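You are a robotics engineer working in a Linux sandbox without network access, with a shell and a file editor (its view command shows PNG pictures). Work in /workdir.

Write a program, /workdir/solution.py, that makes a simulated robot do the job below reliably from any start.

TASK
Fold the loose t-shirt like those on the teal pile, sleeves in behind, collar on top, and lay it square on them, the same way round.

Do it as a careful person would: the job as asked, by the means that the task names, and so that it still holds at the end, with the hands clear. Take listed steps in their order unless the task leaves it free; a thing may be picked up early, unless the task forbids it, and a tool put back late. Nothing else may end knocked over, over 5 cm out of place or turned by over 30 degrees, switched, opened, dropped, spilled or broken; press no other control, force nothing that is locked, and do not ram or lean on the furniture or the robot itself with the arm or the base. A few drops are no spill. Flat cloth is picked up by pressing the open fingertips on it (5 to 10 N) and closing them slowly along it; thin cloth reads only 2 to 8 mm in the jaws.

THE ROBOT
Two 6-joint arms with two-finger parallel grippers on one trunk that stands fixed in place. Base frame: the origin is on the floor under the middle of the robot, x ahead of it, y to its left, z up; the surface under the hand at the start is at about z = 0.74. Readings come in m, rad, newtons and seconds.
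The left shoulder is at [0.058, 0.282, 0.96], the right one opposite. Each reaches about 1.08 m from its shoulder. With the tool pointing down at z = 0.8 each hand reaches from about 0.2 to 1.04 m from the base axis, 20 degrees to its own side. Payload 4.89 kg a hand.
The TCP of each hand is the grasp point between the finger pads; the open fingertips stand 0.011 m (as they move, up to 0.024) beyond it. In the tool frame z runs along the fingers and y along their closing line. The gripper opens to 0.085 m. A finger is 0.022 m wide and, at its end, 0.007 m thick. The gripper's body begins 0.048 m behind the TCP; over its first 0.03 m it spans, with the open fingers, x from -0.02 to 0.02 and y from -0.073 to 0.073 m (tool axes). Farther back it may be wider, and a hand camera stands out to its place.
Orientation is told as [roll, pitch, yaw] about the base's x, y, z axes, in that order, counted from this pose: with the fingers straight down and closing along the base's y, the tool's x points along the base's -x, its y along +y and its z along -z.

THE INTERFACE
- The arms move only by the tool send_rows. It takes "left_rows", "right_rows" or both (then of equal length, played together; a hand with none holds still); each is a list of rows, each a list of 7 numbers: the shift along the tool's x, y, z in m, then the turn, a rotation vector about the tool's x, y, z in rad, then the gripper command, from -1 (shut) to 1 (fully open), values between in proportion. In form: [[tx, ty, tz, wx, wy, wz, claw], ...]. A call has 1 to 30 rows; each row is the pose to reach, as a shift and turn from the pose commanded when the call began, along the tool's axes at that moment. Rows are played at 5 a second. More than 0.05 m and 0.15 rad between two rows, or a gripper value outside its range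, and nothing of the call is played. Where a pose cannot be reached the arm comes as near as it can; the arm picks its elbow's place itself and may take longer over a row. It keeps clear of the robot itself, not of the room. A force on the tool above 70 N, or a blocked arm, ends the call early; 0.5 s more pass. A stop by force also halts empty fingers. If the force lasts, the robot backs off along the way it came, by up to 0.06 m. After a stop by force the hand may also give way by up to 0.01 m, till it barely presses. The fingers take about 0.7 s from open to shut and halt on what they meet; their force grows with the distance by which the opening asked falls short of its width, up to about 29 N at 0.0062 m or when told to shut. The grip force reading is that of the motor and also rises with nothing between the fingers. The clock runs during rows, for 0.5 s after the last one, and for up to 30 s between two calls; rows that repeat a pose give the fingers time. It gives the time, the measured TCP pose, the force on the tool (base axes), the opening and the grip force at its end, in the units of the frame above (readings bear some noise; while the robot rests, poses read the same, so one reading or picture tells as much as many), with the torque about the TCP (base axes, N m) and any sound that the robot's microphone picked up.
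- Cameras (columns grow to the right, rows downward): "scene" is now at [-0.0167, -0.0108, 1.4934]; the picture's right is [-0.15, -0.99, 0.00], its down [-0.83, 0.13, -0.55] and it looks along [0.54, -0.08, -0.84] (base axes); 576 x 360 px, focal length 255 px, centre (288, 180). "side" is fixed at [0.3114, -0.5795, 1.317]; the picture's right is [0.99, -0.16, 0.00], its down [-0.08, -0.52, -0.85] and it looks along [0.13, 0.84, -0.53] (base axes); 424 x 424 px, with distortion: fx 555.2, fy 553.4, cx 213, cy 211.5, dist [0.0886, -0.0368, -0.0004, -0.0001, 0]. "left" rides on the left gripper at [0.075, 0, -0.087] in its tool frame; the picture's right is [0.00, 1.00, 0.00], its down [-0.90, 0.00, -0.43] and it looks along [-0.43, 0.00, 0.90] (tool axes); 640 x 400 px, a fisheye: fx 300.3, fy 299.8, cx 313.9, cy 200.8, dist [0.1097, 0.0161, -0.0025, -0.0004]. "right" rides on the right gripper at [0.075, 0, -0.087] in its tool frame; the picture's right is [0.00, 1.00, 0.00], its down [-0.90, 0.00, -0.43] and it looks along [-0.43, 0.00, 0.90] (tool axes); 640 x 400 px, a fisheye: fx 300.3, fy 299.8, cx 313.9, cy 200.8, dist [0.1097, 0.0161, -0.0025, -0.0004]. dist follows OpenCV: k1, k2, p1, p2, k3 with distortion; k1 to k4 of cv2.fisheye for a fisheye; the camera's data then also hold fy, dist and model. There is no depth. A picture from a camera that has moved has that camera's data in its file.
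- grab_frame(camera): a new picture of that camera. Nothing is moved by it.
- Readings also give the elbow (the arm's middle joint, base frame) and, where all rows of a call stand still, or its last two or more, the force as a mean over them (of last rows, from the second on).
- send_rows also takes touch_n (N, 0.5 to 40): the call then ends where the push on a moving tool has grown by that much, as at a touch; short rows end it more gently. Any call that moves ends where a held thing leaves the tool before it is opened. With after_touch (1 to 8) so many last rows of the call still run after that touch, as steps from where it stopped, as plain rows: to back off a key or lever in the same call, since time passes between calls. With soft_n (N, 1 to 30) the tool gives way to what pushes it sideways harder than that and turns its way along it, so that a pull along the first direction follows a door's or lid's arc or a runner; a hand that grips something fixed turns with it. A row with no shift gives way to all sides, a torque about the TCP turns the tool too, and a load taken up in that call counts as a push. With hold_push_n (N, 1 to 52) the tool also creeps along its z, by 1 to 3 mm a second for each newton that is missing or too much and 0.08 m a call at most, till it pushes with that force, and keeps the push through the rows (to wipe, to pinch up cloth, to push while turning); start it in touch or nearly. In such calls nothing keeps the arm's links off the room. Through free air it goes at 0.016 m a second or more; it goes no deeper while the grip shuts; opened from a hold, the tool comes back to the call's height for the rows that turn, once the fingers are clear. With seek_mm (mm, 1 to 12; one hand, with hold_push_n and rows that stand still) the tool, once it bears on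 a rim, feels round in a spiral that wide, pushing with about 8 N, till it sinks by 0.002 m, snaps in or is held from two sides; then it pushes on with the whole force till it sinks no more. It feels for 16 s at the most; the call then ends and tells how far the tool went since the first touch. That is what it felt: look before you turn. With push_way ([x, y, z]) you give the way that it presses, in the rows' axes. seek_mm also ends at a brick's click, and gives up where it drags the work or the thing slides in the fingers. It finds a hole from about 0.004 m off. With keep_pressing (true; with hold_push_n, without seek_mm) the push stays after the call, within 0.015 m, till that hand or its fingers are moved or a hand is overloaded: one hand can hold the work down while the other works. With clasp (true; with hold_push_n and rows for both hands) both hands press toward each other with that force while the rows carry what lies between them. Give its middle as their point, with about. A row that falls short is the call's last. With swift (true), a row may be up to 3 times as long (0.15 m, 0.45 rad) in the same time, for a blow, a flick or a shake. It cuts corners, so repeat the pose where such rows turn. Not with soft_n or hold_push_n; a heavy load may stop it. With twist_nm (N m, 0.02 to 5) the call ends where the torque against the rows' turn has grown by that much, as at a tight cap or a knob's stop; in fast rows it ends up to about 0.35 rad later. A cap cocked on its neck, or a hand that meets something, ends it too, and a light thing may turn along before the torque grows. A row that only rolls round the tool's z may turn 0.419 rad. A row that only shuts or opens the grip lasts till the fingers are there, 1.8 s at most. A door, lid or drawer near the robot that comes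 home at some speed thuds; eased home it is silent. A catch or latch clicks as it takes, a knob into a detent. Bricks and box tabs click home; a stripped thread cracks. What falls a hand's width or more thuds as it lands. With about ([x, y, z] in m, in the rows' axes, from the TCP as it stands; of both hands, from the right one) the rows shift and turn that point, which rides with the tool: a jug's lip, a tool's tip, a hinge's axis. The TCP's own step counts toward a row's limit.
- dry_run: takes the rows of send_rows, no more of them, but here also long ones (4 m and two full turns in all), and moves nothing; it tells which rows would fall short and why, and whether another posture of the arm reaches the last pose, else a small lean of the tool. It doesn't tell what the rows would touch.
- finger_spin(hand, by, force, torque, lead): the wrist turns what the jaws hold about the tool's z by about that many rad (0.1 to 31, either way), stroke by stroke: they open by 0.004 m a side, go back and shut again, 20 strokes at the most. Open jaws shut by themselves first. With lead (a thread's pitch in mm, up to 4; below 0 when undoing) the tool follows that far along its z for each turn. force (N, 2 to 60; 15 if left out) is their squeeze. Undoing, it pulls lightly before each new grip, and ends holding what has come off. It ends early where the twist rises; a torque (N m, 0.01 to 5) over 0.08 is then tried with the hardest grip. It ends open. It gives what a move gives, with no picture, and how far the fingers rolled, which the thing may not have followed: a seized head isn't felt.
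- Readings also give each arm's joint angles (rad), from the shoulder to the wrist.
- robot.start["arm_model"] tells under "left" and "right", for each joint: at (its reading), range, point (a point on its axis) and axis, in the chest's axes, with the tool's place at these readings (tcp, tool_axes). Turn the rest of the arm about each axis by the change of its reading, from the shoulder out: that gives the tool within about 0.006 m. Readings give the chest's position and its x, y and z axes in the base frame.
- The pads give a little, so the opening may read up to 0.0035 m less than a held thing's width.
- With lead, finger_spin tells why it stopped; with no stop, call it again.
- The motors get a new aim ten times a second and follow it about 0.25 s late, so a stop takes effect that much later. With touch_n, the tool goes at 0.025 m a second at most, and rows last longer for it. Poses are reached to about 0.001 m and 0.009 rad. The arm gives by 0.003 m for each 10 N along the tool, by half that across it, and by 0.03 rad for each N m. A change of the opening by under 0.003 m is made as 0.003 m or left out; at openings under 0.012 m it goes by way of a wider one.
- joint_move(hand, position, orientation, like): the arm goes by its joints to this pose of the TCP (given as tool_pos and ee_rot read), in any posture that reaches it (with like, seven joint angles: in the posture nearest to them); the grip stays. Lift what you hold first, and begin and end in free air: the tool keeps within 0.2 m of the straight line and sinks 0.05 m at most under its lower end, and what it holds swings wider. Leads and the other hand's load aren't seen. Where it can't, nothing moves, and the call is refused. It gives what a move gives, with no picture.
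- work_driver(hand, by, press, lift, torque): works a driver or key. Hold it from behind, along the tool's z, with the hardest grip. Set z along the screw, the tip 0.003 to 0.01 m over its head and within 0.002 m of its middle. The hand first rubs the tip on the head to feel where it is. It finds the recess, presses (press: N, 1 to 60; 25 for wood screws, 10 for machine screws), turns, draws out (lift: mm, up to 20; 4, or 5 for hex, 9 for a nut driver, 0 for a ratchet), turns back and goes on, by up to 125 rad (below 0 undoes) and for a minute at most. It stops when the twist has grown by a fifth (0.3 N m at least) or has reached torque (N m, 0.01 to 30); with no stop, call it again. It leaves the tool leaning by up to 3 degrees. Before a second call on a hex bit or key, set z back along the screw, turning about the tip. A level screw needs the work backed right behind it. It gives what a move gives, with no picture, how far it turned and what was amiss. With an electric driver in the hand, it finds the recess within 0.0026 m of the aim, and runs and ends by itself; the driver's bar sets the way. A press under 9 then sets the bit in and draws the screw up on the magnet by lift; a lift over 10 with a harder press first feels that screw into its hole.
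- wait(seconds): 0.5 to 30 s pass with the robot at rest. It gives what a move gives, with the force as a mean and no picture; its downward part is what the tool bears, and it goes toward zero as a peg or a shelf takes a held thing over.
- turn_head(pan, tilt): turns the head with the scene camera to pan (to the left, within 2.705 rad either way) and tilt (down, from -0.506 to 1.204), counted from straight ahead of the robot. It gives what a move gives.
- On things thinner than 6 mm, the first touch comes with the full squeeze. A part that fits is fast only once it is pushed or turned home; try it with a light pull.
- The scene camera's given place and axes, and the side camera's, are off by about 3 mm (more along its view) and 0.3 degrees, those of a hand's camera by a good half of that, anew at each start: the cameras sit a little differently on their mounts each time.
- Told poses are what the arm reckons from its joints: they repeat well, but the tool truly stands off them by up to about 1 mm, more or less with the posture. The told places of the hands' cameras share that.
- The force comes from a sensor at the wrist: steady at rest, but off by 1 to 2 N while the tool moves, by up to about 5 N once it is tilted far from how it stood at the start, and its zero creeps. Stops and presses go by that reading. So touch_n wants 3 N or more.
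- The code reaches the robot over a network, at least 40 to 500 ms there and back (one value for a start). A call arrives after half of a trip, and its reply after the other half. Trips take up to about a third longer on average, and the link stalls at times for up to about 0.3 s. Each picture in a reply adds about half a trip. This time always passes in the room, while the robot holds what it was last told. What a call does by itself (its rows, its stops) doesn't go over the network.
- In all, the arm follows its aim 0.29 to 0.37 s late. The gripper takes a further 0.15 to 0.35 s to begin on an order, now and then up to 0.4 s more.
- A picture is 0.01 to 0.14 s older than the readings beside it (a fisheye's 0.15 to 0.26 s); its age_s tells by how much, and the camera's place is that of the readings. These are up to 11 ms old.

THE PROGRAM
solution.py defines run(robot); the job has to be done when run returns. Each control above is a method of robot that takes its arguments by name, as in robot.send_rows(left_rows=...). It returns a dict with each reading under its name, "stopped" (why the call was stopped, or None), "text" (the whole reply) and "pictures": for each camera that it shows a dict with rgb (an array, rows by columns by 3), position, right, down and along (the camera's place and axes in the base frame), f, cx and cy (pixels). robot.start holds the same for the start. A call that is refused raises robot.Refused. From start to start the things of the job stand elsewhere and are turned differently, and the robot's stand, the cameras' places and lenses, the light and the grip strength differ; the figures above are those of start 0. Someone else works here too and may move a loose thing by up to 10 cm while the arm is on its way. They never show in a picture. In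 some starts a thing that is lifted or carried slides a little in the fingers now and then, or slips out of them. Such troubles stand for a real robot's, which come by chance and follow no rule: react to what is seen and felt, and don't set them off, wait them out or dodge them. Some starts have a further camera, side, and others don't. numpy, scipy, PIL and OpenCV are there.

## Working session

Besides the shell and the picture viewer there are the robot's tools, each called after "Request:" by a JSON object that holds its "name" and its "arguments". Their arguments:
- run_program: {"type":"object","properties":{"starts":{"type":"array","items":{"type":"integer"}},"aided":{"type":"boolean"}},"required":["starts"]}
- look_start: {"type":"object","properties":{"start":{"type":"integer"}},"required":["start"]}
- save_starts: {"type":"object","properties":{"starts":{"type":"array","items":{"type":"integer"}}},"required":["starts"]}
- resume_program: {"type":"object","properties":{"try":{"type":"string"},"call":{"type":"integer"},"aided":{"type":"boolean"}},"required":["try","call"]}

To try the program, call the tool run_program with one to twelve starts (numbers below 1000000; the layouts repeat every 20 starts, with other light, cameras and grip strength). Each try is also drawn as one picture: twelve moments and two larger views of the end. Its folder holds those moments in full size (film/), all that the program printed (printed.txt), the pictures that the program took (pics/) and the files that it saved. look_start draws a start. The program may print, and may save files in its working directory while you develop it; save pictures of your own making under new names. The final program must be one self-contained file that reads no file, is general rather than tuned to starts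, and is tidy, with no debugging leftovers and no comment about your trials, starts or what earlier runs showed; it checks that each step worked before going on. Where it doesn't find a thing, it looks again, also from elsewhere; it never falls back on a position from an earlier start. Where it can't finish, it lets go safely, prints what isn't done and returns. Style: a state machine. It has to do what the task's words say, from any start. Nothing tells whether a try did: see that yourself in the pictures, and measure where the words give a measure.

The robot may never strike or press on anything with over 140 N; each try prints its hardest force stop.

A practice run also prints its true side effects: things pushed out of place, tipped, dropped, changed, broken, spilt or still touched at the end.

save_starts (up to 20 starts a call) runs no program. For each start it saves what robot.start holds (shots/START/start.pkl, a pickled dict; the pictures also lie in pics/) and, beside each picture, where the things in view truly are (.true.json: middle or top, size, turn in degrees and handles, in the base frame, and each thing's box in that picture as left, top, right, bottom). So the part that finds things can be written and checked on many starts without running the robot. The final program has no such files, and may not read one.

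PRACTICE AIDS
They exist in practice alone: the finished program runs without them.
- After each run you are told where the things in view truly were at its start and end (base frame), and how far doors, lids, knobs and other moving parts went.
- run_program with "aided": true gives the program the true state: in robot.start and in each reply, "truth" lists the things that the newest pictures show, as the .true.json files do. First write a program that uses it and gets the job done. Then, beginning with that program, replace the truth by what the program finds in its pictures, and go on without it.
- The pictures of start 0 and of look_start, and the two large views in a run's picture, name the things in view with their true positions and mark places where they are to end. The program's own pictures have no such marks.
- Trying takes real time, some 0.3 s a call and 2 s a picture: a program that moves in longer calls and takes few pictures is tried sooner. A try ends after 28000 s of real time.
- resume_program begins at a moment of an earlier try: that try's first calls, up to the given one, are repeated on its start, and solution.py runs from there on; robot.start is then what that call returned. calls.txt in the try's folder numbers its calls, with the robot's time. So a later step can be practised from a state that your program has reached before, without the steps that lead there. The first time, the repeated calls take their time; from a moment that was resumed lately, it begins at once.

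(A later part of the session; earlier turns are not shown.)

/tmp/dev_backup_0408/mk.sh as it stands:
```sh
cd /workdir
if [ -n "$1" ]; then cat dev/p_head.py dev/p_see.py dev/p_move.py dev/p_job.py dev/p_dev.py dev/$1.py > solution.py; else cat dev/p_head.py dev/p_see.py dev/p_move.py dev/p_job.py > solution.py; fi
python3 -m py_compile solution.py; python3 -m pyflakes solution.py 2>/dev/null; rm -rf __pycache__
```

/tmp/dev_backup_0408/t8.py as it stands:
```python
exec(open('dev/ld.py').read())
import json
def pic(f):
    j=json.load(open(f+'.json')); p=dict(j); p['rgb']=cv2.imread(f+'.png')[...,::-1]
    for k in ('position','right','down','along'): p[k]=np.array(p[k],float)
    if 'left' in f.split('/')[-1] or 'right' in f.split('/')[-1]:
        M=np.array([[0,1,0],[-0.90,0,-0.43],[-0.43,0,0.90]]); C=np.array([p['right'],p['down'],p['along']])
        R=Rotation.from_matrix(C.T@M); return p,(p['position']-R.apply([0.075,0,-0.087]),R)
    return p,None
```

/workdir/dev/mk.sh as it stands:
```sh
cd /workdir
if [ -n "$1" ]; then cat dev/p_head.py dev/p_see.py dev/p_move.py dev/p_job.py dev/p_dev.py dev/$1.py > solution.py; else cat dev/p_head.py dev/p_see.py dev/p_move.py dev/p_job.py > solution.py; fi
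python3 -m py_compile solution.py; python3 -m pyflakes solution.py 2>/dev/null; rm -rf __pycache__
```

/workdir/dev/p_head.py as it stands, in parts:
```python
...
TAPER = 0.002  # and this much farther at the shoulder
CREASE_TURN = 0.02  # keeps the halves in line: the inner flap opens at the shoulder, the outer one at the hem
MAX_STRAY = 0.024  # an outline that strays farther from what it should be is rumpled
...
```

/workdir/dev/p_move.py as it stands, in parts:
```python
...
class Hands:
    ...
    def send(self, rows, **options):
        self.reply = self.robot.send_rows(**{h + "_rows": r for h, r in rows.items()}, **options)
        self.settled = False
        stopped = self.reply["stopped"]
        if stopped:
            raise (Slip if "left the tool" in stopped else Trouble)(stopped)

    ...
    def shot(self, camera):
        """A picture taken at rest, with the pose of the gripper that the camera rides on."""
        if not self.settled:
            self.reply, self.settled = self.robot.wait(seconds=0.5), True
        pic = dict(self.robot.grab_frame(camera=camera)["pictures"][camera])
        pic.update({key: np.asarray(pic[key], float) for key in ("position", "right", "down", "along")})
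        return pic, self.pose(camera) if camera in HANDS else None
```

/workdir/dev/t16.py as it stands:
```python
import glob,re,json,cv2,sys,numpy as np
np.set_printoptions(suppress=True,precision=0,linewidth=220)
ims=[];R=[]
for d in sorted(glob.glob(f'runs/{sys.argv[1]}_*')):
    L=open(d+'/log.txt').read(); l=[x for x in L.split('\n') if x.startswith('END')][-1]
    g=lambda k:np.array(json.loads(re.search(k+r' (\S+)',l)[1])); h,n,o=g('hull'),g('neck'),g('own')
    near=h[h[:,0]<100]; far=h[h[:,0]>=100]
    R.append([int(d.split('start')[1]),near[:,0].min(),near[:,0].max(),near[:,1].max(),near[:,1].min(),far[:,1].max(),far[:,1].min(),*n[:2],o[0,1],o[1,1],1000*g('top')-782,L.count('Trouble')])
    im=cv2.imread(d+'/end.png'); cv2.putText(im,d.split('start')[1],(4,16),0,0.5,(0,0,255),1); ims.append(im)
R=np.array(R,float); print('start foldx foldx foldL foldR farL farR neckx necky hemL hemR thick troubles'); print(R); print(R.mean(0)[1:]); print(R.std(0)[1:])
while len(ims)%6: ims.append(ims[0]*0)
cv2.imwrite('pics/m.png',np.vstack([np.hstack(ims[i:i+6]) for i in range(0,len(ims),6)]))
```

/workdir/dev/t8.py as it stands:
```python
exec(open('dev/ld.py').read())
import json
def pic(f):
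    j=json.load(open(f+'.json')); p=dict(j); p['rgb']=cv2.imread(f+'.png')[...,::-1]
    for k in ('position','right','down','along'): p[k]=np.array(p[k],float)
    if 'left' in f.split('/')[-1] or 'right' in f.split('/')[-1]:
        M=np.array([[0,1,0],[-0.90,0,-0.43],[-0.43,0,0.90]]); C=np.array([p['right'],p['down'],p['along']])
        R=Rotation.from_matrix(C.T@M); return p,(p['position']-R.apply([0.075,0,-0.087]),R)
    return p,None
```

Request:
{"name": "run_program", "arguments": {"starts": [502,504,505,508,509,510,511,512,513,516,518,519], "aided": true}}

```text
start 502: the program ran to its end; ended at 149 s after 82 calls; force stops 0; side effects: none; picture: runs/027_start502/film.png
truly, at the start (base frame, m): teal t-shirt middle [0.512, 0.069, 0.742], its own corners (two of the hem, then the upper outer ends) [[0.251, 0.184, 0.742], [0.321, -0.142, 0.742], [0.676, -0.153, 0.743], [0.571, 0.34, 0.743]], the middle of its top edge [0.71, 0.112, 0.742], 100% lying open; folded teal t-shirt middle [0.492, -0.442, 0.771], turned -99.0 degrees; folded teal t-shirt middle [0.498, -0.437, 0.75], turned -102.0 degrees
truly, at the end (base frame, m): teal t-shirt middle [0.476, -0.441, 0.795], its own corners (two of the hem, then the upper outer ends) [[0.567, -0.429, 0.79], [0.563, -0.48, 0.788], [0.539, -0.405, 0.804], [0.528, -0.469, 0.79]], the middle of its top edge [0.585, -0.467, 0.783], 27% lying open; folded teal t-shirt middle [0.49, -0.442, 0.771], turned -99.0 degrees; folded teal t-shirt middle [0.498, -0.437, 0.75], turned -102.0 degrees
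truly, parts that move: brown mailer left inner wall turns from 90 (shut) to 0 (open) degrees: 0 at the start, 0 to 0 on the way, 0 at the end; brown mailer left wall top turns from 90 (shut) to 0 (open) degrees: 0 at the start, 0 to 0 on the way, 0 at the end; brown mailer left outer wall turns from 90 (shut) to 0 (open) degrees: -0 at the start, -0 to -0 on the way, -0 at the end; brown mailer left back ear turns from 90 (shut) to 0 (open) degrees: 0 at the start, 0 to 0 on the way, 0 at the end; brown mailer left lid wing turns from 90 (shut) to 0 (open) degrees: 0 at the start, 0 to 0 on the way, 0 at the end
Done: the shirt lies folded on its pile.

start 504: the program ran to its end; ended at 126 s after 81 calls; force stops 0; side effects: none; picture: runs/027_start504/film.png
truly, at the start (base frame, m): teal t-shirt middle [0.477, 0.009, 0.742], its own corners (two of the hem, then the upper outer ends) [[0.213, 0.118, 0.742], [0.29, -0.206, 0.742], [0.647, -0.209, 0.743], [0.53, 0.281, 0.743]], the middle of its top edge [0.674, 0.056, 0.742], 100% lying open; folded teal t-shirt middle [0.385, -0.423, 0.771], turned -79.0 degrees; folded teal t-shirt middle [0.389, -0.416, 0.75], turned -82.0 degrees
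truly, at the end (base frame, m): teal t-shirt middle [0.372, -0.423, 0.795], its own corners (two of the hem, then the upper outer ends) [[0.44, -0.384, 0.785], [0.44, -0.446, 0.788], [0.433, -0.37, 0.8], [0.445, -0.447, 0.788]], the middle of its top edge [0.483, -0.398, 0.783], 28% lying open; folded teal t-shirt middle [0.384, -0.423, 0.771], turned -79.0 degrees; folded teal t-shirt middle [0.389, -0.416, 0.75], turned -82.0 degrees
truly, parts that move: brown mailer left inner wall turns from 90 (shut) to 0 (open) degrees: 0 at the start, 0 to 0 on the way, 0 at the end
Done: the shirt lies folded on its pile.

start 505: the program ran to its end; ended at 125 s after 82 calls; force stops 0; side effects: none; picture: runs/027_start505/film.png
truly, at the start (base frame, m): teal t-shirt middle [0.497, 0.131, 0.742], its own corners (two of the hem, then the upper outer ends) [[0.283, 0.319, 0.742], [0.25, -0.013, 0.742], [0.585, -0.131, 0.743], [0.636, 0.371, 0.743]], the middle of its top edge [0.699, 0.111, 0.742], 100% lying open; folded teal t-shirt middle [0.46, -0.355, 0.771], turned -56.0 degrees; folded teal t-shirt middle [0.461, -0.346, 0.75], turned -59.0 degrees
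truly, at the end (base frame, m): teal t-shirt middle [0.448, -0.363, 0.793], its own corners (two of the hem, then the upper outer ends) [[0.499, -0.283, 0.787], [0.54, -0.342, 0.791], [0.467, -0.297, 0.796], [0.521, -0.37, 0.791]], the middle of its top edge [0.552, -0.311, 0.783], 30% lying open; folded teal t-shirt middle [0.459, -0.355, 0.771], turned -56.0 degrees; folded teal t-shirt middle [0.461, -0.347, 0.75], turned -59.0 degrees
truly, parts that move: brown mailer left lid wing turns from 90 (shut) to 0 (open) degrees: 0 at the start, 0 to 0 on the way, 0 at the end
Done: the shirt lies folded on its pile.

start 508: the program ran to its end; ended at 127 s after 82 calls; force stops 0; side effects: none; picture: runs/027_start508/film.png
truly, at the start (base frame, m): teal t-shirt middle [0.534, 0.049, 0.742], its own corners (two of the hem, then the upper outer ends) [[0.277, 0.172, 0.742], [0.335, -0.155, 0.742], [0.691, -0.179, 0.743], [0.603, 0.318, 0.743]], the middle of its top edge [0.734, 0.085, 0.742], 100% lying open; folded teal t-shirt middle [0.41, -0.376, 0.771], turned -65.0 degrees; folded teal t-shirt middle [0.413, -0.368, 0.75], turned -67.0 degrees
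truly, at the end (base frame, m): teal t-shirt middle [0.394, -0.384, 0.795], its own corners (two of the hem, then the upper outer ends) [[0.461, -0.316, 0.787], [0.495, -0.374, 0.792], [0.41, -0.317, 0.808], [0.466, -0.394, 0.797]], the middle of its top edge [0.494, -0.341, 0.783], 27% lying open; folded teal t-shirt middle [0.41, -0.376, 0.771], turned -65.0 degrees; folded teal t-shirt middle [0.413, -0.368, 0.75], turned -67.0 degrees
truly, parts that move: brown mailer left inner wall turns from 90 (shut) to 0 (open) degrees: 0 at the start, 0 to 0 on the way, 0 at the end; brown mailer left outer wall turns from 90 (shut) to 0 (open) degrees: -0 at the start, -0 to -0 on the way, -0 at the end; brown mailer left front ear turns from 90 (shut) to 0 (open) degrees: -0 at the start, -0 to -0 on the way, -0 at the end
Done: the shirt lies folded on its pile.

start 509: the program ran to its end; ended at 132 s after 82 calls; force stops 0; side effects: none; picture: runs/027_start509/film.png
truly, at the start (base frame, m): teal t-shirt middle [0.511, -0.014, 0.742], its own corners (two of the hem, then the upper outer ends) [[0.264, 0.128, 0.742], [0.298, -0.203, 0.742], [0.651, -0.254, 0.743], [0.6, 0.248, 0.743]], the middle of its top edge [0.713, 0.006, 0.742], 100% lying open; folded teal t-shirt middle [0.51, -0.387, 0.771], turned -112.0 degrees; folded teal t-shirt middle [0.518, -0.384, 0.75], turned -115.0 degrees
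truly, at the end (base frame, m): teal t-shirt middle [0.497, -0.382, 0.795], its own corners (two of the hem, then the upper outer ends) [[0.602, -0.367, 0.786], [0.532, -0.436, 0.802], [0.575, -0.369, 0.799], [0.533, -0.408, 0.787]], the middle of its top edge [0.605, -0.42, 0.783], 29% lying open; folded teal t-shirt middle [0.509, -0.387, 0.771], turned -113.0 degrees; folded teal t-shirt middle [0.517, -0.384, 0.75], turned -115.0 degrees
truly, parts that move: brown mailer left inner wall turns from 90 (shut) to 0 (open) degrees: 0 at the start, 0 to 0 on the way, 0 at the end
Done: the shirt lies folded on its pile.

start 510: the program ran to its end; ended at 168 s after 89 calls; force stops 0; side effects: none; picture: runs/027_start510/film.png
truly, at the start (base frame, m): teal t-shirt middle [0.512, 0.068, 0.742], its own corners (two of the hem, then the upper outer ends) [[0.244, 0.163, 0.742], [0.338, -0.157, 0.742], [0.688, -0.142, 0.741], [0.552, 0.343, 0.742]], the middle of its top edge [0.706, 0.124, 0.742], 100% lying open; folded teal t-shirt middle [0.392, -0.406, 0.771], turned -54.0 degrees; folded teal t-shirt middle [0.393, -0.398, 0.75], turned -57.0 degrees
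truly, at the end (base frame, m): teal t-shirt middle [0.382, -0.417, 0.795], its own corners (two of the hem, then the upper outer ends) [[0.43, -0.348, 0.786], [0.498, -0.409, 0.789], [0.379, -0.345, 0.799], [0.427, -0.393, 0.789]], the middle of its top edge [0.482, -0.365, 0.783], 28% lying open; folded teal t-shirt middle [0.392, -0.407, 0.771], turned -54.0 degrees; folded teal t-shirt middle [0.393, -0.398, 0.75], turned -57.0 degrees
truly, parts that move: brown mailer left inner wall turns from 90 (shut) to 0 (open) degrees: 0 at the start, 0 to 0 on the way, 0 at the end; brown mailer left outer wall turns from 90 (shut) to 0 (open) degrees: -0 at the start, -0 to -0 on the way, -0 at the end; brown mailer left front ear turns from 90 (shut) to 0 (open) degrees: -0 at the start, -0 to -0 on the way, -0 at the end
Done: the shirt lies folded on its pile.

start 511: the program ran to its end; ended at 124 s after 81 calls; force stops 0; side effects: none; picture: runs/027_start511/film.png
truly, at the start (base frame, m): teal t-shirt middle [0.508, 0.002, 0.742], its own corners (two of the hem, then the upper outer ends) [[0.291, 0.188, 0.742], [0.263, -0.144, 0.742], [0.601, -0.259, 0.743], [0.644, 0.244, 0.743]], the middle of its top edge [0.71, -0.014, 0.742], 100% lying open; folded teal t-shirt middle [0.471, -0.422, 0.771], turned -80.0 degrees; folded teal t-shirt middle [0.476, -0.415, 0.75], turned -82.0 degrees
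truly, at the end (base frame, m): teal t-shirt middle [0.452, -0.425, 0.795], its own corners (two of the hem, then the upper outer ends) [[0.528, -0.373, 0.79], [0.536, -0.439, 0.791], [0.492, -0.367, 0.797], [0.501, -0.48, 0.8]], the middle of its top edge [0.566, -0.404, 0.783], 27% lying open; folded teal t-shirt middle [0.471, -0.422, 0.771], turned -80.0 degrees; folded teal t-shirt middle [0.475, -0.415, 0.75], turned -82.0 degrees
truly, parts that move: brown mailer left inner wall turns from 90 (shut) to 0 (open) degrees: 0 at the start, 0 to 0 on the way, 0 at the end
Done: the shirt lies folded on its pile.

start 512: the program ran to its end; ended at 157 s after 82 calls; force stops 0; side effects: none; picture: runs/027_start512/film.png
truly, at the start (base frame, m): teal t-shirt middle [0.514, -0.024, 0.742], its own corners (two of the hem, then the upper outer ends) [[0.276, 0.133, 0.742], [0.29, -0.2, 0.742], [0.64, -0.271, 0.743], [0.614, 0.232, 0.741]], the middle of its top edge [0.717, -0.015, 0.742], 100% lying open; folded teal t-shirt middle [0.365, -0.353, 0.771], turned -62.0 degrees; folded teal t-shirt middle [0.367, -0.345, 0.75], turned -65.0 degrees
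truly, at the end (base frame, m): teal t-shirt middle [0.349, -0.365, 0.795], its own corners (two of the hem, then the upper outer ends) [[0.408, -0.297, 0.79], [0.43, -0.357, 0.796], [0.368, -0.303, 0.797], [0.404, -0.347, 0.795]], the middle of its top edge [0.455, -0.321, 0.783], 27% lying open; folded teal t-shirt middle [0.364, -0.354, 0.771], turned -62.0 degrees; folded teal t-shirt middle [0.367, -0.346, 0.75], turned -65.0 degrees
truly, parts that move: brown mailer left inner wall turns from 90 (shut) to 0 (open) degrees: 0 at the start, 0 to 0 on the way, 0 at the end; brown mailer left wall top turns from 90 (shut) to 0 (open) degrees: 0 at the start, 0 to 0 on the way, 0 at the end; brown mailer left outer wall turns from 90 (shut) to 0 (open) degrees: -0 at the start, -0 to -0 on the way, -0 at the end
Done: the shirt lies folded on its pile.

start 513: the program ran to its end; ended at 142 s after 80 calls; force stops 0; side effects: none; picture: runs/027_start513/film.png
truly, at the start (base frame, m): teal t-shirt middle [0.481, 0.11, 0.742], its own corners (two of the hem, then the upper outer ends) [[0.26, 0.29, 0.742], [0.24, -0.043, 0.742], [0.581, -0.149, 0.743], [0.611, 0.355, 0.743]], the middle of its top edge [0.684, 0.098, 0.742], 100% lying open; folded teal t-shirt middle [0.522, -0.348, 0.771], turned -72.0 degrees; folded teal t-shirt middle [0.525, -0.341, 0.75], turned -75.0 degrees
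truly, at the end (base frame, m): teal t-shirt middle [0.508, -0.356, 0.793], its own corners (two of the hem, then the upper outer ends) [[0.579, -0.301, 0.79], [0.603, -0.357, 0.786], [0.567, -0.315, 0.8], [0.567, -0.355, 0.801]], the middle of its top edge [0.616, -0.33, 0.783], 29% lying open; folded teal t-shirt middle [0.522, -0.348, 0.771], turned -72.0 degrees; folded teal t-shirt middle [0.525, -0.341, 0.75], turned -75.0 degrees
truly, parts that move: brown mailer left inner wall turns from 90 (shut) to 0 (open) degrees: 0 at the start, 0 to 0 on the way, 0 at the end; brown mailer left wall top turns from 90 (shut) to 0 (open) degrees: 0 at the start, 0 to 0 on the way, 0 at the end; brown mailer left back ear turns from 90 (shut) to 0 (open) degrees: 0 at the start, 0 to 0 on the way, 0 at the end; brown mailer left outer wall turns from 90 (shut) to 0 (open) degrees: -0 at the start, -0 to -0 on the way, -0 at the end; brown mailer left lid wing turns from 90 (shut) to 0 (open) degrees: 0 at the start, 0 to 0 on the way, 0 at the end
Done: the shirt lies folded on its pile.

start 516: the program ran to its end; ended at 150 s after 85 calls; force stops 0; side effects: none; picture: runs/027_start516/film.png
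truly, at the start (base frame, m): teal t-shirt middle [0.545, 0.063, 0.742], its own corners (two of the hem, then the upper outer ends) [[0.305, 0.217, 0.742], [0.323, -0.116, 0.742], [0.674, -0.182, 0.743], [0.646, 0.322, 0.743]], the middle of its top edge [0.748, 0.075, 0.742], 100% lying open; folded teal t-shirt middle [0.516, -0.314, 0.771], turned -105.0 degrees; folded teal t-shirt middle [0.523, -0.31, 0.75], turned -107.0 degrees
truly, at the end (base frame, m): teal t-shirt middle [0.501, -0.306, 0.795], its own corners (two of the hem, then the upper outer ends) [[0.602, -0.293, 0.79], [0.584, -0.366, 0.786], [0.544, -0.262, 0.796], [0.54, -0.355, 0.799]], the middle of its top edge [0.608, -0.34, 0.783], 26% lying open; folded teal t-shirt middle [0.515, -0.314, 0.771], turned -105.0 degrees; folded teal t-shirt middle [0.522, -0.31, 0.75], turned -107.0 degrees
truly, parts that move: brown mailer left inner wall turns from 90 (shut) to 0 (open) degrees: 0 at the start, 0 to 0 on the way, 0 at the end
Done: the shirt lies folded on its pile.

start 518: the program ran to its end; ended at 127 s after 83 calls; force stops 0; side effects: none; picture: runs/027_start518/film.png
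truly, at the start (base frame, m): teal t-shirt middle [0.633, 0.099, 0.742], its own corners (two of the hem, then the upper outer ends) [[0.381, 0.233, 0.742], [0.426, -0.097, 0.742], [0.781, -0.136, 0.743], [0.713, 0.364, 0.743]], the middle of its top edge [0.834, 0.126, 0.742], 100% lying open; folded teal t-shirt middle [0.543, -0.336, 0.771], turned -93.0 degrees; folded teal t-shirt middle [0.549, -0.331, 0.75], turned -96.0 degrees
truly, at the end (base frame, m): teal t-shirt middle [0.528, -0.338, 0.793], its own corners (two of the hem, then the upper outer ends) [[0.612, -0.317, 0.792], [0.611, -0.414, 0.787], [0.578, -0.293, 0.796], [0.591, -0.384, 0.789]], the middle of its top edge [0.642, -0.356, 0.783], 29% lying open; folded teal t-shirt middle [0.543, -0.336, 0.771], turned -93.0 degrees; folded teal t-shirt middle [0.549, -0.331, 0.75], turned -96.0 degrees
truly, parts that move: brown mailer left inner wall turns from 90 (shut) to 0 (open) degrees: 0 at the start, 0 to 0 on the way, 0 at the end; brown mailer left outer wall turns from 90 (shut) to 0 (open) degrees: -0 at the start, -0 to -0 on the way, -0 at the end
Done: the shirt lies folded on its pile.

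start 519: the program ran to its end; ended at 149 s after 80 calls; force stops 0; side effects: none; picture: runs/027_start519/film.png
truly, at the start (base frame, m): teal t-shirt middle [0.457, 0.084, 0.742], its own corners (two of the hem, then the upper outer ends) [[0.205, 0.217, 0.742], [0.251, -0.113, 0.742], [0.605, -0.15, 0.743], [0.535, 0.349, 0.743]], the middle of its top edge [0.658, 0.112, 0.742], 100% lying open; folded teal t-shirt middle [0.417, -0.356, 0.771], turned -75.0 degrees; folded teal t-shirt middle [0.421, -0.348, 0.75], turned -77.0 degrees
truly, at the end (base frame, m): teal t-shirt middle [0.401, -0.362, 0.794], its own corners (two of the hem, then the upper outer ends) [[0.474, -0.298, 0.788], [0.496, -0.373, 0.783], [0.451, -0.302, 0.797], [0.47, -0.402, 0.802]], the middle of its top edge [0.511, -0.335, 0.783], 28% lying open; folded teal t-shirt middle [0.417, -0.356, 0.771], turned -75.0 degrees; folded teal t-shirt middle [0.421, -0.349, 0.75], turned -77.0 degrees
truly, parts that move: brown mailer left inner wall turns from 90 (shut) to 0 (open) degrees: 0 at the start, 0 to 0 on the way, 0 at the end
Done: the shirt lies folded on its pile.
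```

```bash
cd /workdir && python3 dev/t16.py 027
```

```text
start foldx foldx foldL foldR farL farR neckx necky hemL hemR thick troubles
[[ 502.    3.    4.   82.  -78.   87.  -97.  212.  -10.   25.  -26.   33.    0.]
 [ 504.    2.    2.   85.  -83.  104.  -81.  216.    6.   28.  -33.   34.    0.]
 [ 505.    1.    2.   87.  -85.   92. -102.  216.  -16.   37.  -35.   30.    0.]
 [ 508.   -6.    1.   76.  -83.   96.  -91.  205.   -4.   33.  -34.   35.    0.]
 [ 509.   -1.    0.   77.  -87.  103.  -99.  216.    7.   55.  -36.   35.    0.]
 [ 510.    4.    4.   85.  -84.   81.  -99.  212.  -19.   25.  -64.   34.    0.]
 [ 511.   -3.   -1.   79.  -84.   90.  -84.  211.    1.   38.  -28.   32.    0.]
 [ 512.   -5.    0.   76.  -83.   82.  -93.  210.  -14.   30.  -34.   34.    0.]
 [ 513.   -5.   -1.   82.  -81.   98. -111.  209.  -12.   27.  -34.   30.    0.]
 [ 516.    0.    6.   74.  -76.   88.  -78.  211.   -1.   43.  -32.   35.    0.]
 [ 518.   -1.    4.   88.  -83.   95. -101.  214.  -15.   23.  -74.   30.    0.]
 [ 519.   -4.   -3.   80.  -80.   95.  -99.  211.   -4.   41.  -37.   32.    0.]]
[ -1.   2.  81. -82.  93. -95. 212.  -7.  34. -39.  33.   0.]
[ 3.  3.  4.  3.  7.  9.  3.  8.  9. 14.  2.  0.]
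```

View /workdir/pics/m.png

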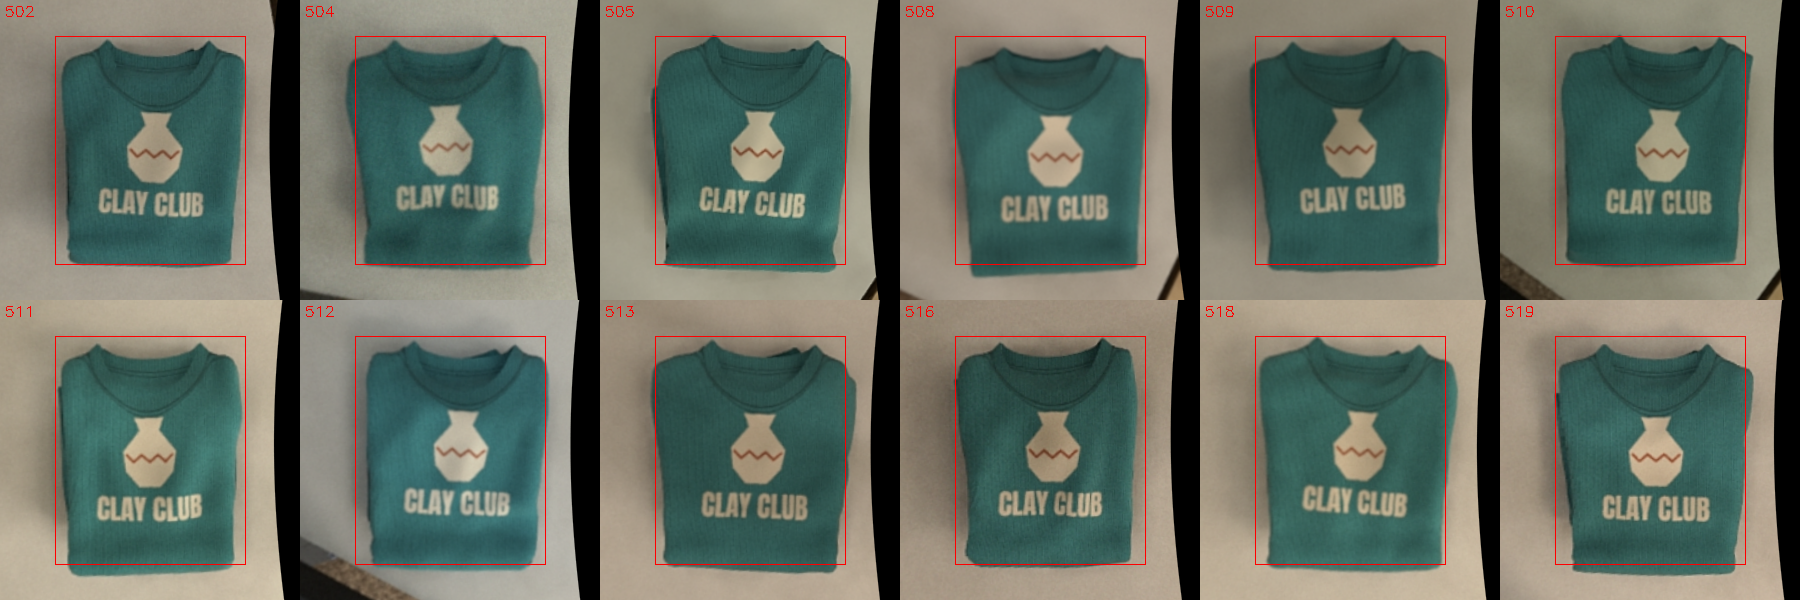

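```bash
cd /workdir && for k in 510 516 518; do echo $k; grep -vE "^inspect|^END|stray" runs/027_start$k/log.txt | cut -c1-160; done; grep -c pinch runs/02[467]*/log.txt | awk -F: '$2>3'
```

```text
510
  stack [0.224 0.178 0.04 ] [-110.   -0.] 0.0
  chose (0, ('right', 'left'))
  pinch 4.0/10 3.6/32 4.3
  chose (0, ('right', 'left'))
  pinch 4.0/11 3.2/6 3.39
  pinch 4.0/32 3.6/10 3.89
  stack [0.223 0.179 0.04 ] [-110.   -0.] -0.0
  chose (0, 0, 0, 0)
  chose (0.2, 0.2, 0.1, 0.1)
  chose (-0.25, -0.3, 0.15, 0.15)
  !! stopped in row 5 (left hand): the held thing left the tool; the commanded pose is now the measured one [] [[0.4745, 0.1285, 0.7668], [0.5093, 0.0152, 0.768
  pinch 8.4/32 7.6/17 8.1
  follow [ 0. -2.] 0.0 0.98
  stack [0.225 0.175 0.072] [-115.   -2.] -1.1
  follow [  4. -12.] -0.04 0.92
>> Done: the shirt lies folded on its pile.
wall 835
516
  stack [0.225 0.18  0.036] [-112.   -1.] 0.5
  chose (0, ('right', 'left'))
  pinch 4.4/10 3.6/34 4.63
  chose (0, ('left', 'right'))
  pinch 3.1/9 3.9/12 3.36
  pinch 3.9/10 4.7/10 4.19
  stack [0.225 0.179 0.037] [-112.   -1.] 0.5
  chose (0, 0, 0, 0)
  chose (0.5, 0.2, 0.15, 0.05)
  chose (0, 0, 0.1, 0.1)
  pinch 8.1/15 7.3/17 7.82
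  follow [0. 0.] 0.0 0.98
  stack [0.227 0.168 0.07 ] [-116.   -2.] 2.0
  follow [ 4. -4.] -0.04 0.92
>> Done: the shirt lies folded on its pile.
wall 835
518
  stack [0.223 0.179 0.035] [-113.   -3.] -0.1
  chose (0, ('right', 'left'))
  pinch 3.8/8 3.5/34 4.03
  chose (0, ('right', 'left'))
  pinch 3.8/10 4.6/11 4.1
  stack [0.223 0.178 0.036] [-112.   -3.] 0.0
  chose (0, 0, 0, 0)
  chose (0.5, 0.2, 0.15, 0.05)
  chose (0, 0, 0.1, 0.1)
  !! stopped in row 3 (left hand): the held thing left the tool; the commanded pose is now the measured one [] [[0.5993, 0.1632, 0.7649], [0.6177, 0.0414, 0.766
  pinch 7.3/19 7.7/18 7.86
  follow [2. 0.] 0.0 0.98
  stack [0.237 0.184 0.063] [-122.   -5.] -0.9
  follow [ 5. -7.] -0.1 0.94
>> Done: the shirt lies folded on its pile.
wall 814
runs/027_start510/log.txt:4
runs/027_start516/log.txt:4
```

```bash
cd /workdir && sed -i 's/^CREASE_TURN = 0.02/CREASE_TURN = 0.01/' dev/p_head.py && sh dev/mk.sh && sed -n 14,40p solution.py && awk 'length>120' solution.py; md5sum solution.py
```

```text
HANDS = ("left", "right")
SIDE = {"left": 1, "right": -1}
TABLE = 0.74
FINGER = 0.024  # from the TCP to the shut fingertips
OPEN = 0.085
MAX_ROWS = 30
ROW_TURN = 0.13  # the largest turn from one row to the next
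EMPTY = 0.0015  # shut jaws that read less hold nothing
POINTING_DOWN = Rotation.from_matrix(np.diag([-1.0, 1.0, -1.0]))

CLEAR_HEIGHT = 0.13
LOOK_HEIGHT = 0.285
CARRY_HEIGHT = 0.29
HEADROOM = np.array([0.64, 0.2])  # a raised pair of hands stays within this x and y, clear of shelf and wall
LOOKOUTS = ((0.52, 0.1), (0.45, -0.2), (0.62, -0.1))  # places over the table from which the hands search it
LEFT_PARKED = ((0.5, 0.1), 0.27, -1.2)  # place, height and yaw that leave the right hand room over the pile
LOOSE_AREA = 0.065  # a larger piece of cloth is an open shirt, a smaller one a folded shirt
PINCH_INSET = 0.022  # from hem and shoulder to the pinches on a side's fold line
FOLD_INSET = 0.002  # a fold line lies this far inside the pile's side, as the strip widens while it hangs
TAPER = 0.002  # and this much farther at the shoulder
CREASE_TURN = 0.01  # keeps the halves in line: the inner flap opens at the shoulder, the outer one at the hem
MAX_STRAY = 0.024  # an outline that strays farther from what it should be is rumpled
MAX_TROUBLES = 8

CELL = 0.002
GRID = np.stack(np.meshgrid(np.arange(0.10, 1.06, CELL), np.arange(-0.72, 0.70, CELL), indexing="ij"), -1)
3ffef756cbedda2fb341a7b4c0232160  solution.py
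```

Request:
{"name": "run_program", "arguments": {"starts": [2230,2231,2232,2233,2234,2235,2236,2237,2238,2239]}}

```text
start 2230: the program ran to its end; ended at 132 s after 82 calls; force stops 0; side effects: none; picture: runs/028_start2230/film.png
truly, at the start (base frame, m): teal t-shirt middle [0.512, 0.068, 0.742], its own corners (two of the hem, then the upper outer ends) [[0.244, 0.163, 0.742], [0.338, -0.157, 0.742], [0.688, -0.142, 0.741], [0.552, 0.343, 0.742]], the middle of its top edge [0.706, 0.124, 0.742], 100% lying open; folded teal t-shirt middle [0.392, -0.406, 0.771], turned -54.0 degrees; folded teal t-shirt middle [0.393, -0.398, 0.75], turned -57.0 degrees
truly, at the end (base frame, m): teal t-shirt middle [0.379, -0.419, 0.795], its own corners (two of the hem, then the upper outer ends) [[0.423, -0.364, 0.788], [0.45, -0.408, 0.797], [0.385, -0.345, 0.804], [0.446, -0.406, 0.799]], the middle of its top edge [0.468, -0.346, 0.783], 27% lying open; folded teal t-shirt middle [0.392, -0.407, 0.771], turned -54.0 degrees; folded teal t-shirt middle [0.393, -0.398, 0.75], turned -57.0 degrees
Done: the shirt lies folded on its pile.

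start 2231: the program ran to its end; ended at 129 s after 81 calls; force stops 0; side effects: none; picture: runs/028_start2231/film.png
truly, at the start (base frame, m): teal t-shirt middle [0.508, 0.002, 0.742], its own corners (two of the hem, then the upper outer ends) [[0.291, 0.188, 0.742], [0.263, -0.144, 0.742], [0.601, -0.259, 0.743], [0.644, 0.244, 0.743]], the middle of its top edge [0.71, -0.014, 0.742], 100% lying open; folded teal t-shirt middle [0.471, -0.422, 0.771], turned -80.0 degrees; folded teal t-shirt middle [0.476, -0.415, 0.75], turned -82.0 degrees
truly, at the end (base frame, m): teal t-shirt middle [0.458, -0.426, 0.796], its own corners (two of the hem, then the upper outer ends) [[0.541, -0.384, 0.786], [0.554, -0.444, 0.785], [0.504, -0.371, 0.804], [0.508, -0.429, 0.793]], the middle of its top edge [0.566, -0.406, 0.783], 27% lying open; folded teal t-shirt middle [0.471, -0.422, 0.771], turned -80.0 degrees; folded teal t-shirt middle [0.475, -0.415, 0.75], turned -82.0 degrees
truly, parts that move: brown mailer left inner wall turns from 90 (shut) to 0 (open) degrees: 0 at the start, 0 to 0 on the way, 0 at the end; brown mailer left lid wing turns from 90 (shut) to 0 (open) degrees: 0 at the start, 0 to 0 on the way, 0 at the end
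Done: the shirt lies folded on its pile.

start 2232: the program ran to its end; ended at 143 s after 84 calls; force stops 0; side effects: none; picture: runs/028_start2232/film.png
truly, at the start (base frame, m): teal t-shirt middle [0.514, -0.024, 0.742], its own corners (two of the hem, then the upper outer ends) [[0.276, 0.133, 0.742], [0.29, -0.2, 0.742], [0.64, -0.271, 0.743], [0.614, 0.232, 0.741]], the middle of its top edge [0.717, -0.015, 0.742], 100% lying open; folded teal t-shirt middle [0.365, -0.353, 0.771], turned -62.0 degrees; folded teal t-shirt middle [0.367, -0.345, 0.75], turned -65.0 degrees
truly, at the end (base frame, m): teal t-shirt middle [0.348, -0.36, 0.794], its own corners (two of the hem, then the upper outer ends) [[0.403, -0.278, 0.784], [0.428, -0.35, 0.796], [0.367, -0.291, 0.806], [0.424, -0.386, 0.794]], the middle of its top edge [0.454, -0.31, 0.783], 28% lying open; folded teal t-shirt middle [0.365, -0.353, 0.771], turned -62.0 degrees; folded teal t-shirt middle [0.367, -0.345, 0.75], turned -65.0 degrees
Done: the shirt lies folded on its pile.

start 2233: the program ran to its end; ended at 140 s after 80 calls; force stops 0; side effects: none; picture: runs/028_start2233/film.png
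truly, at the start (base frame, m): teal t-shirt middle [0.481, 0.11, 0.742], its own corners (two of the hem, then the upper outer ends) [[0.26, 0.29, 0.742], [0.24, -0.043, 0.742], [0.581, -0.149, 0.743], [0.611, 0.355, 0.743]], the middle of its top edge [0.684, 0.098, 0.742], 100% lying open; folded teal t-shirt middle [0.522, -0.348, 0.771], turned -72.0 degrees; folded teal t-shirt middle [0.525, -0.341, 0.75], turned -75.0 degrees
truly, at the end (base frame, m): teal t-shirt middle [0.506, -0.352, 0.796], its own corners (two of the hem, then the upper outer ends) [[0.581, -0.276, 0.786], [0.605, -0.363, 0.792], [0.53, -0.289, 0.801], [0.559, -0.328, 0.794]], the middle of its top edge [0.615, -0.32, 0.783], 27% lying open; folded teal t-shirt middle [0.521, -0.349, 0.771], turned -72.0 degrees; folded teal t-shirt middle [0.525, -0.341, 0.75], turned -75.0 degrees
Done: the shirt lies folded on its pile.

start 2234: the program ran to its end; ended at 136 s after 83 calls; force stops 0; side effects: none; picture: runs/028_start2234/film.png
truly, at the start (base frame, m): teal t-shirt middle [0.524, 0.085, 0.742], its own corners (two of the hem, then the upper outer ends) [[0.274, 0.222, 0.742], [0.315, -0.109, 0.742], [0.669, -0.152, 0.743], [0.607, 0.349, 0.743]], the middle of its top edge [0.725, 0.109, 0.742], 100% lying open; folded teal t-shirt middle [0.409, -0.44, 0.771], turned -110.0 degrees; folded teal t-shirt middle [0.417, -0.436, 0.75], turned -113.0 degrees
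truly, at the end (base frame, m): teal t-shirt middle [0.393, -0.436, 0.795], its own corners (two of the hem, then the upper outer ends) [[0.484, -0.431, 0.786], [0.439, -0.531, 0.788], [0.458, -0.417, 0.804], [0.439, -0.445, 0.79]], the middle of its top edge [0.5, -0.482, 0.783], 29% lying open; folded teal t-shirt middle [0.409, -0.44, 0.771], turned -110.0 degrees; folded teal t-shirt middle [0.416, -0.436, 0.75], turned -113.0 degrees; bead tin middle [0.36, -0.705, 0.749], turned -82.0 degrees
truly, parts that move: brown mailer left inner wall turns from 90 (shut) to 0 (open) degrees: 0 at the start, 0 to 0 on the way, 0 at the end; brown mailer left wall top turns from 90 (shut) to 0 (open) degrees: 0 at the start, 0 to 0 on the way, 0 at the end; brown mailer left outer wall turns from 90 (shut) to 0 (open) degrees: -0 at the start, -0 to -0 on the way, -0 at the end; brown mailer left front ear turns from 90 (shut) to 0 (open) degrees: -0 at the start, -0 to -0 on the way, -0 at the end; brown mailer left back ear turns from 90 (shut) to 0 (open) degrees: 0 at the start, 0 to 0 on the way, 0 at the end
Done: the shirt lies folded on its pile.

start 2235: the program ran to its end; ended at 138 s after 80 calls; force stops 0; side effects: none; picture: runs/028_start2235/film.png
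truly, at the start (base frame, m): teal t-shirt middle [0.504, 0.043, 0.742], its own corners (two of the hem, then the upper outer ends) [[0.266, 0.201, 0.742], [0.279, -0.132, 0.742], [0.629, -0.204, 0.743], [0.609, 0.3, 0.743]], the middle of its top edge [0.707, 0.051, 0.742], 100% lying open; folded teal t-shirt middle [0.562, -0.34, 0.771], turned -61.0 degrees; folded teal t-shirt middle [0.564, -0.331, 0.75], turned -64.0 degrees
truly, at the end (base frame, m): teal t-shirt middle [0.544, -0.344, 0.795], its own corners (two of the hem, then the upper outer ends) [[0.606, -0.273, 0.793], [0.644, -0.333, 0.789], [0.553, -0.277, 0.799], [0.607, -0.361, 0.798]], the middle of its top edge [0.646, -0.292, 0.783], 28% lying open; folded teal t-shirt middle [0.562, -0.34, 0.771], turned -61.0 degrees; folded teal t-shirt middle [0.564, -0.332, 0.75], turned -64.0 degrees
truly, parts that move: brown mailer left inner wall turns from 90 (shut) to 0 (open) degrees: 0 at the start, 0 to 0 on the way, 0 at the end; brown mailer left wall top turns from 90 (shut) to 0 (open) degrees: 0 at the start, 0 to 0 on the way, 0 at the end; brown mailer left back ear turns from 90 (shut) to 0 (open) degrees: 0 at the start, 0 to 0 on the way, 0 at the end; brown mailer left outer wall turns from 90 (shut) to 0 (open) degrees: -0 at the start, -0 to -0 on the way, -0 at the end; brown mailer left lid wing turns from 90 (shut) to 0 (open) degrees: 0 at the start, 0 to 0 on the way, 0 at the end
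Done: the shirt lies folded on its pile.

start 2236: the program ran to its end; ended at 116 s after 81 calls; force stops 0; side effects: none; picture: runs/028_start2236/film.png
truly, at the start (base frame, m): teal t-shirt middle [0.545, 0.063, 0.742], its own corners (two of the hem, then the upper outer ends) [[0.305, 0.217, 0.742], [0.323, -0.116, 0.742], [0.674, -0.182, 0.743], [0.646, 0.322, 0.743]], the middle of its top edge [0.748, 0.075, 0.742], 100% lying open; folded teal t-shirt middle [0.516, -0.314, 0.771], turned -105.0 degrees; folded teal t-shirt middle [0.523, -0.31, 0.75], turned -107.0 degrees
truly, at the end (base frame, m): teal t-shirt middle [0.502, -0.311, 0.795], its own corners (two of the hem, then the upper outer ends) [[0.599, -0.293, 0.786], [0.578, -0.375, 0.786], [0.559, -0.278, 0.801], [0.555, -0.339, 0.788]], the middle of its top edge [0.611, -0.345, 0.783], 28% lying open; folded teal t-shirt middle [0.515, -0.314, 0.771], turned -105.0 degrees; folded teal t-shirt middle [0.522, -0.309, 0.75], turned -107.0 degrees
Done: the shirt lies folded on its pile.

start 2237: the program ran to its end; ended at 163 s after 88 calls; force stops 0; side effects: none; picture: runs/028_start2237/film.png
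truly, at the start (base frame, m): teal t-shirt middle [0.526, 0.066, 0.742], its own corners (two of the hem, then the upper outer ends) [[0.291, 0.228, 0.742], [0.298, -0.105, 0.742], [0.646, -0.184, 0.743], [0.636, 0.321, 0.743]], the middle of its top edge [0.729, 0.07, 0.742], 100% lying open; folded teal t-shirt middle [0.364, -0.437, 0.771], turned -119.0 degrees; folded teal t-shirt middle [0.372, -0.434, 0.75], turned -122.0 degrees
truly, at the end (base frame, m): teal t-shirt middle [0.349, -0.424, 0.793], its own corners (two of the hem, then the upper outer ends) [[0.44, -0.451, 0.787], [0.411, -0.518, 0.789], [0.413, -0.392, 0.797], [0.38, -0.484, 0.792]], the middle of its top edge [0.446, -0.481, 0.783], 28% lying open; folded teal t-shirt middle [0.363, -0.436, 0.771], turned -119.0 degrees; folded teal t-shirt middle [0.371, -0.434, 0.75], turned -122.0 degrees; bead tin middle [0.36, -0.705, 0.749], turned -82.0 degrees
truly, parts that move: brown mailer left inner wall turns from 90 (shut) to 0 (open) degrees: 0 at the start, 0 to 0 on the way, 0 at the end; brown mailer left wall top turns from 90 (shut) to 0 (open) degrees: 0 at the start, 0 to 0 on the way, 0 at the end; brown mailer left outer wall turns from 90 (shut) to 0 (open) degrees: -0 at the start, -0 to -0 on the way, -0 at the end; brown mailer left back ear turns from 90 (shut) to 0 (open) degrees: 0 at the start, 0 to 0 on the way, 0 at the end
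Done: the shirt lies folded on its pile.

start 2238: the program ran to its end; ended at 137 s after 86 calls; force stops 0; side effects: none; picture: runs/028_start2238/film.png
truly, at the start (base frame, m): teal t-shirt middle [0.633, 0.099, 0.742], its own corners (two of the hem, then the upper outer ends) [[0.381, 0.233, 0.742], [0.426, -0.097, 0.742], [0.781, -0.136, 0.743], [0.713, 0.364, 0.743]], the middle of its top edge [0.834, 0.126, 0.742], 100% lying open; folded teal t-shirt middle [0.543, -0.336, 0.771], turned -93.0 degrees; folded teal t-shirt middle [0.549, -0.331, 0.75], turned -96.0 degrees
truly, at the end (base frame, m): teal t-shirt middle [0.532, -0.336, 0.795], its own corners (two of the hem, then the upper outer ends) [[0.632, -0.302, 0.787], [0.626, -0.394, 0.786], [0.57, -0.289, 0.799], [0.575, -0.39, 0.796]], the middle of its top edge [0.643, -0.344, 0.783], 27% lying open; folded teal t-shirt middle [0.543, -0.336, 0.771], turned -93.0 degrees; folded teal t-shirt middle [0.549, -0.331, 0.75], turned -96.0 degrees
truly, parts that move: brown mailer left inner wall turns from 90 (shut) to 0 (open) degrees: 0 at the start, 0 to 0 on the way, 0 at the end; brown mailer left wall top turns from 90 (shut) to 0 (open) degrees: 0 at the start, 0 to 0 on the way, 0 at the end; brown mailer left outer wall turns from 90 (shut) to 0 (open) degrees: -0 at the start, -0 to -0 on the way, -0 at the end
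Done: the shirt lies folded on its pile.

start 2239: the program ran to its end; ended at 116 s after 80 calls; force stops 0; side effects: none; picture: runs/028_start2239/film.png
truly, at the start (base frame, m): teal t-shirt middle [0.457, 0.084, 0.742], its own corners (two of the hem, then the upper outer ends) [[0.205, 0.217, 0.742], [0.251, -0.113, 0.742], [0.605, -0.15, 0.743], [0.535, 0.349, 0.743]], the middle of its top edge [0.658, 0.112, 0.742], 100% lying open; folded teal t-shirt middle [0.417, -0.356, 0.771], turned -75.0 degrees; folded teal t-shirt middle [0.421, -0.348, 0.75], turned -77.0 degrees
truly, at the end (base frame, m): teal t-shirt middle [0.407, -0.357, 0.795], its own corners (two of the hem, then the upper outer ends) [[0.485, -0.306, 0.786], [0.522, -0.377, 0.789], [0.426, -0.316, 0.797], [0.451, -0.36, 0.793]], the middle of its top edge [0.514, -0.333, 0.785], 27% lying open; folded teal t-shirt middle [0.416, -0.356, 0.771], turned -75.0 degrees; folded teal t-shirt middle [0.421, -0.349, 0.75], turned -77.0 degrees
Done: the shirt lies folded on its pile.
```

```bash
cd /workdir && python3 dev/t15.py 028 <<'E'
2230 0.392 -0.407 -54 0.468 -0.346
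2231 0.471 -0.422 -80 0.566 -0.406
2232 0.365 -0.353 -62 0.454 -0.31
2233 0.521 -0.349 -72 0.615 -0.32
2234 0.409 -0.44 -110 0.5 -0.482
2235 0.562 -0.34 -61 0.646 -0.292
2236 0.515 -0.314 -105 0.611 -0.345
2237 0.363 -0.436 -119 0.446 -0.481
2238 0.543 -0.336 -93 0.643 -0.344
2239 0.416 -0.356 -75 0.514 -0.333
E
for k in 2237 2238; do echo $k; cat runs/028_start$k/printed.txt; awk '{print $4}' runs/028_start$k/calls.txt | sed 's/send_rows/s/;s/grab_frame/g/;s/dry_run/d/;s/wait/w/' | tr -d '\n'; echo; done;  awk '{print $4}' runs/028_start2239/calls.txt | sed 's/send_rows/s/;s/grab_frame/g/;s/dry_run/d/;s/wait/w/' | tr -d '\n'
```

```text
start | neck along(from pile fold edge; pile notch ~213) across | silhouette vs pile box 229x189 (+ = sticks out): fold collar left right | width at fold, shoulder
2230 | 212 5 | 11 -4 -1 5 | 168 192
2231 | 211 -1 | 6 -2 0 8 | 169 197
2232 | 213 -4 | 18 -5 4 0 | 171 192
2233 | 213 -1 | 6 -1 -1 -2 | 173 185
2234 | 214 -8 | 11 0 -3 13 | 175 198
2235 | 211 1 | 9 -4 6 -6 | 170 189
2236 | 215 -5 | 5 0 1 4 | 173 194
2237 | 209 1 | 12 -5 8 -1 | 174 195
2238 | 215 -3 | -1 4 0 4 | 167 191
2239 | 215 -3 | -3 5 5 -1 | 172 193
2237
Done: the shirt lies folded on its pile.
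gswgswgswggddswggssssssswggddswggssssssssssswggswgswgswggddddddddddswggssssswgssssswgswg
2238
Done: the shirt lies folded on its pile.
gswgswgswggddswggssssssswggdddswggssssssssssswggswgswgswggdddddddswggssssswgssssswgswg
gswgswgswggddswggssssssswggddswggssssssswggswgswgswggddddddswggssssswgssssswgswg
```

View /workdir/pics/m.png

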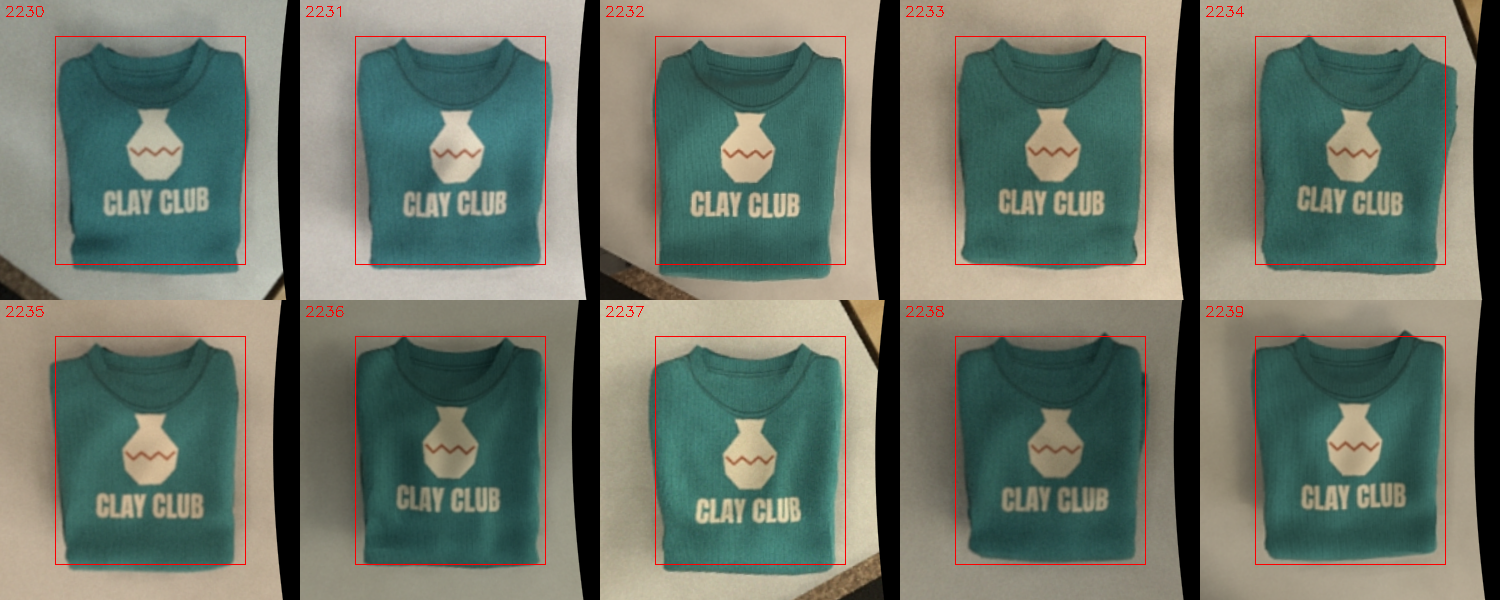

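```bash
cd /workdir && python3 dev/t15.py 027 <<'E'
502 0.49 -0.442 -99 0.585 -0.467
504 0.384 -0.423 -79 0.483 -0.398
505 0.459 -0.355 -56 0.552 -0.311
508 0.41 -0.376 -65 0.494 -0.341
509 0.509 -0.387 -113 0.605 -0.42
510 0.392 -0.407 -54 0.482 -0.365
511 0.471 -0.422 -80 0.566 -0.404
512 0.364 -0.354 -62 0.455 -0.321
513 0.522 -0.348 -72 0.616 -0.33
516 0.515 -0.314 -105 0.608 -0.34
518 0.543 -0.336 -93 0.642 -0.356
519 0.417 -0.356 -75 0.511 -0.335
E
echo "true overhang (fold,left,right):"; python3 dev/t16.py 027 | sed -n 2,13p | tr -d '[]' | awk '{print $1, -$2, $6-94.5, -$7-94.5}'; md5sum solution.py
```

```text
start | neck along(from pile fold edge; pile notch ~213) across | silhouette vs pile box 229x189 (+ = sticks out): fold collar left right | width at fold, shoulder
502 | 212 -10 | 5 -2 -4 3 | 167 187
504 | 216 6 | 8 1 12 0 | 167 199
505 | 216 -16 | 10 2 6 8 | 171 202
508 | 205 -4 | 15 -5 5 5 | 171 199
509 | 216 7 | 10 -1 7 5 | 171 202
510 | 212 -19 | 5 0 -4 9 | 173 191
511 | 211 1 | 15 -5 -1 -1 | 168 185
512 | 210 -14 | 8 -2 -9 5 | 168 185
513 | 209 -12 | 11 -3 7 13 | 175 208
516 | 211 -1 | 6 -2 2 -6 | 167 185
518 | 214 -15 | 9 1 -2 15 | 174 201
519 | 211 -4 | 14 -6 2 10 | 166 200
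true overhang (fold,left,right):
502. -3 -7.5 2.5
504. -2 9.5 -13.5
505. -1 -2.5 7.5
508. 6 1.5 -3.5
509. 1 8.5 4.5
510. -4 -13.5 4.5
511. 3 -4.5 -10.5
512. 5 -12.5 -1.5
513. 5 3.5 16.5
516. 0 -6.5 -16.5
518. 1 0.5 6.5
519. 4 0.5 4.5
3ffef756cbedda2fb341a7b4c0232160  solution.py
```

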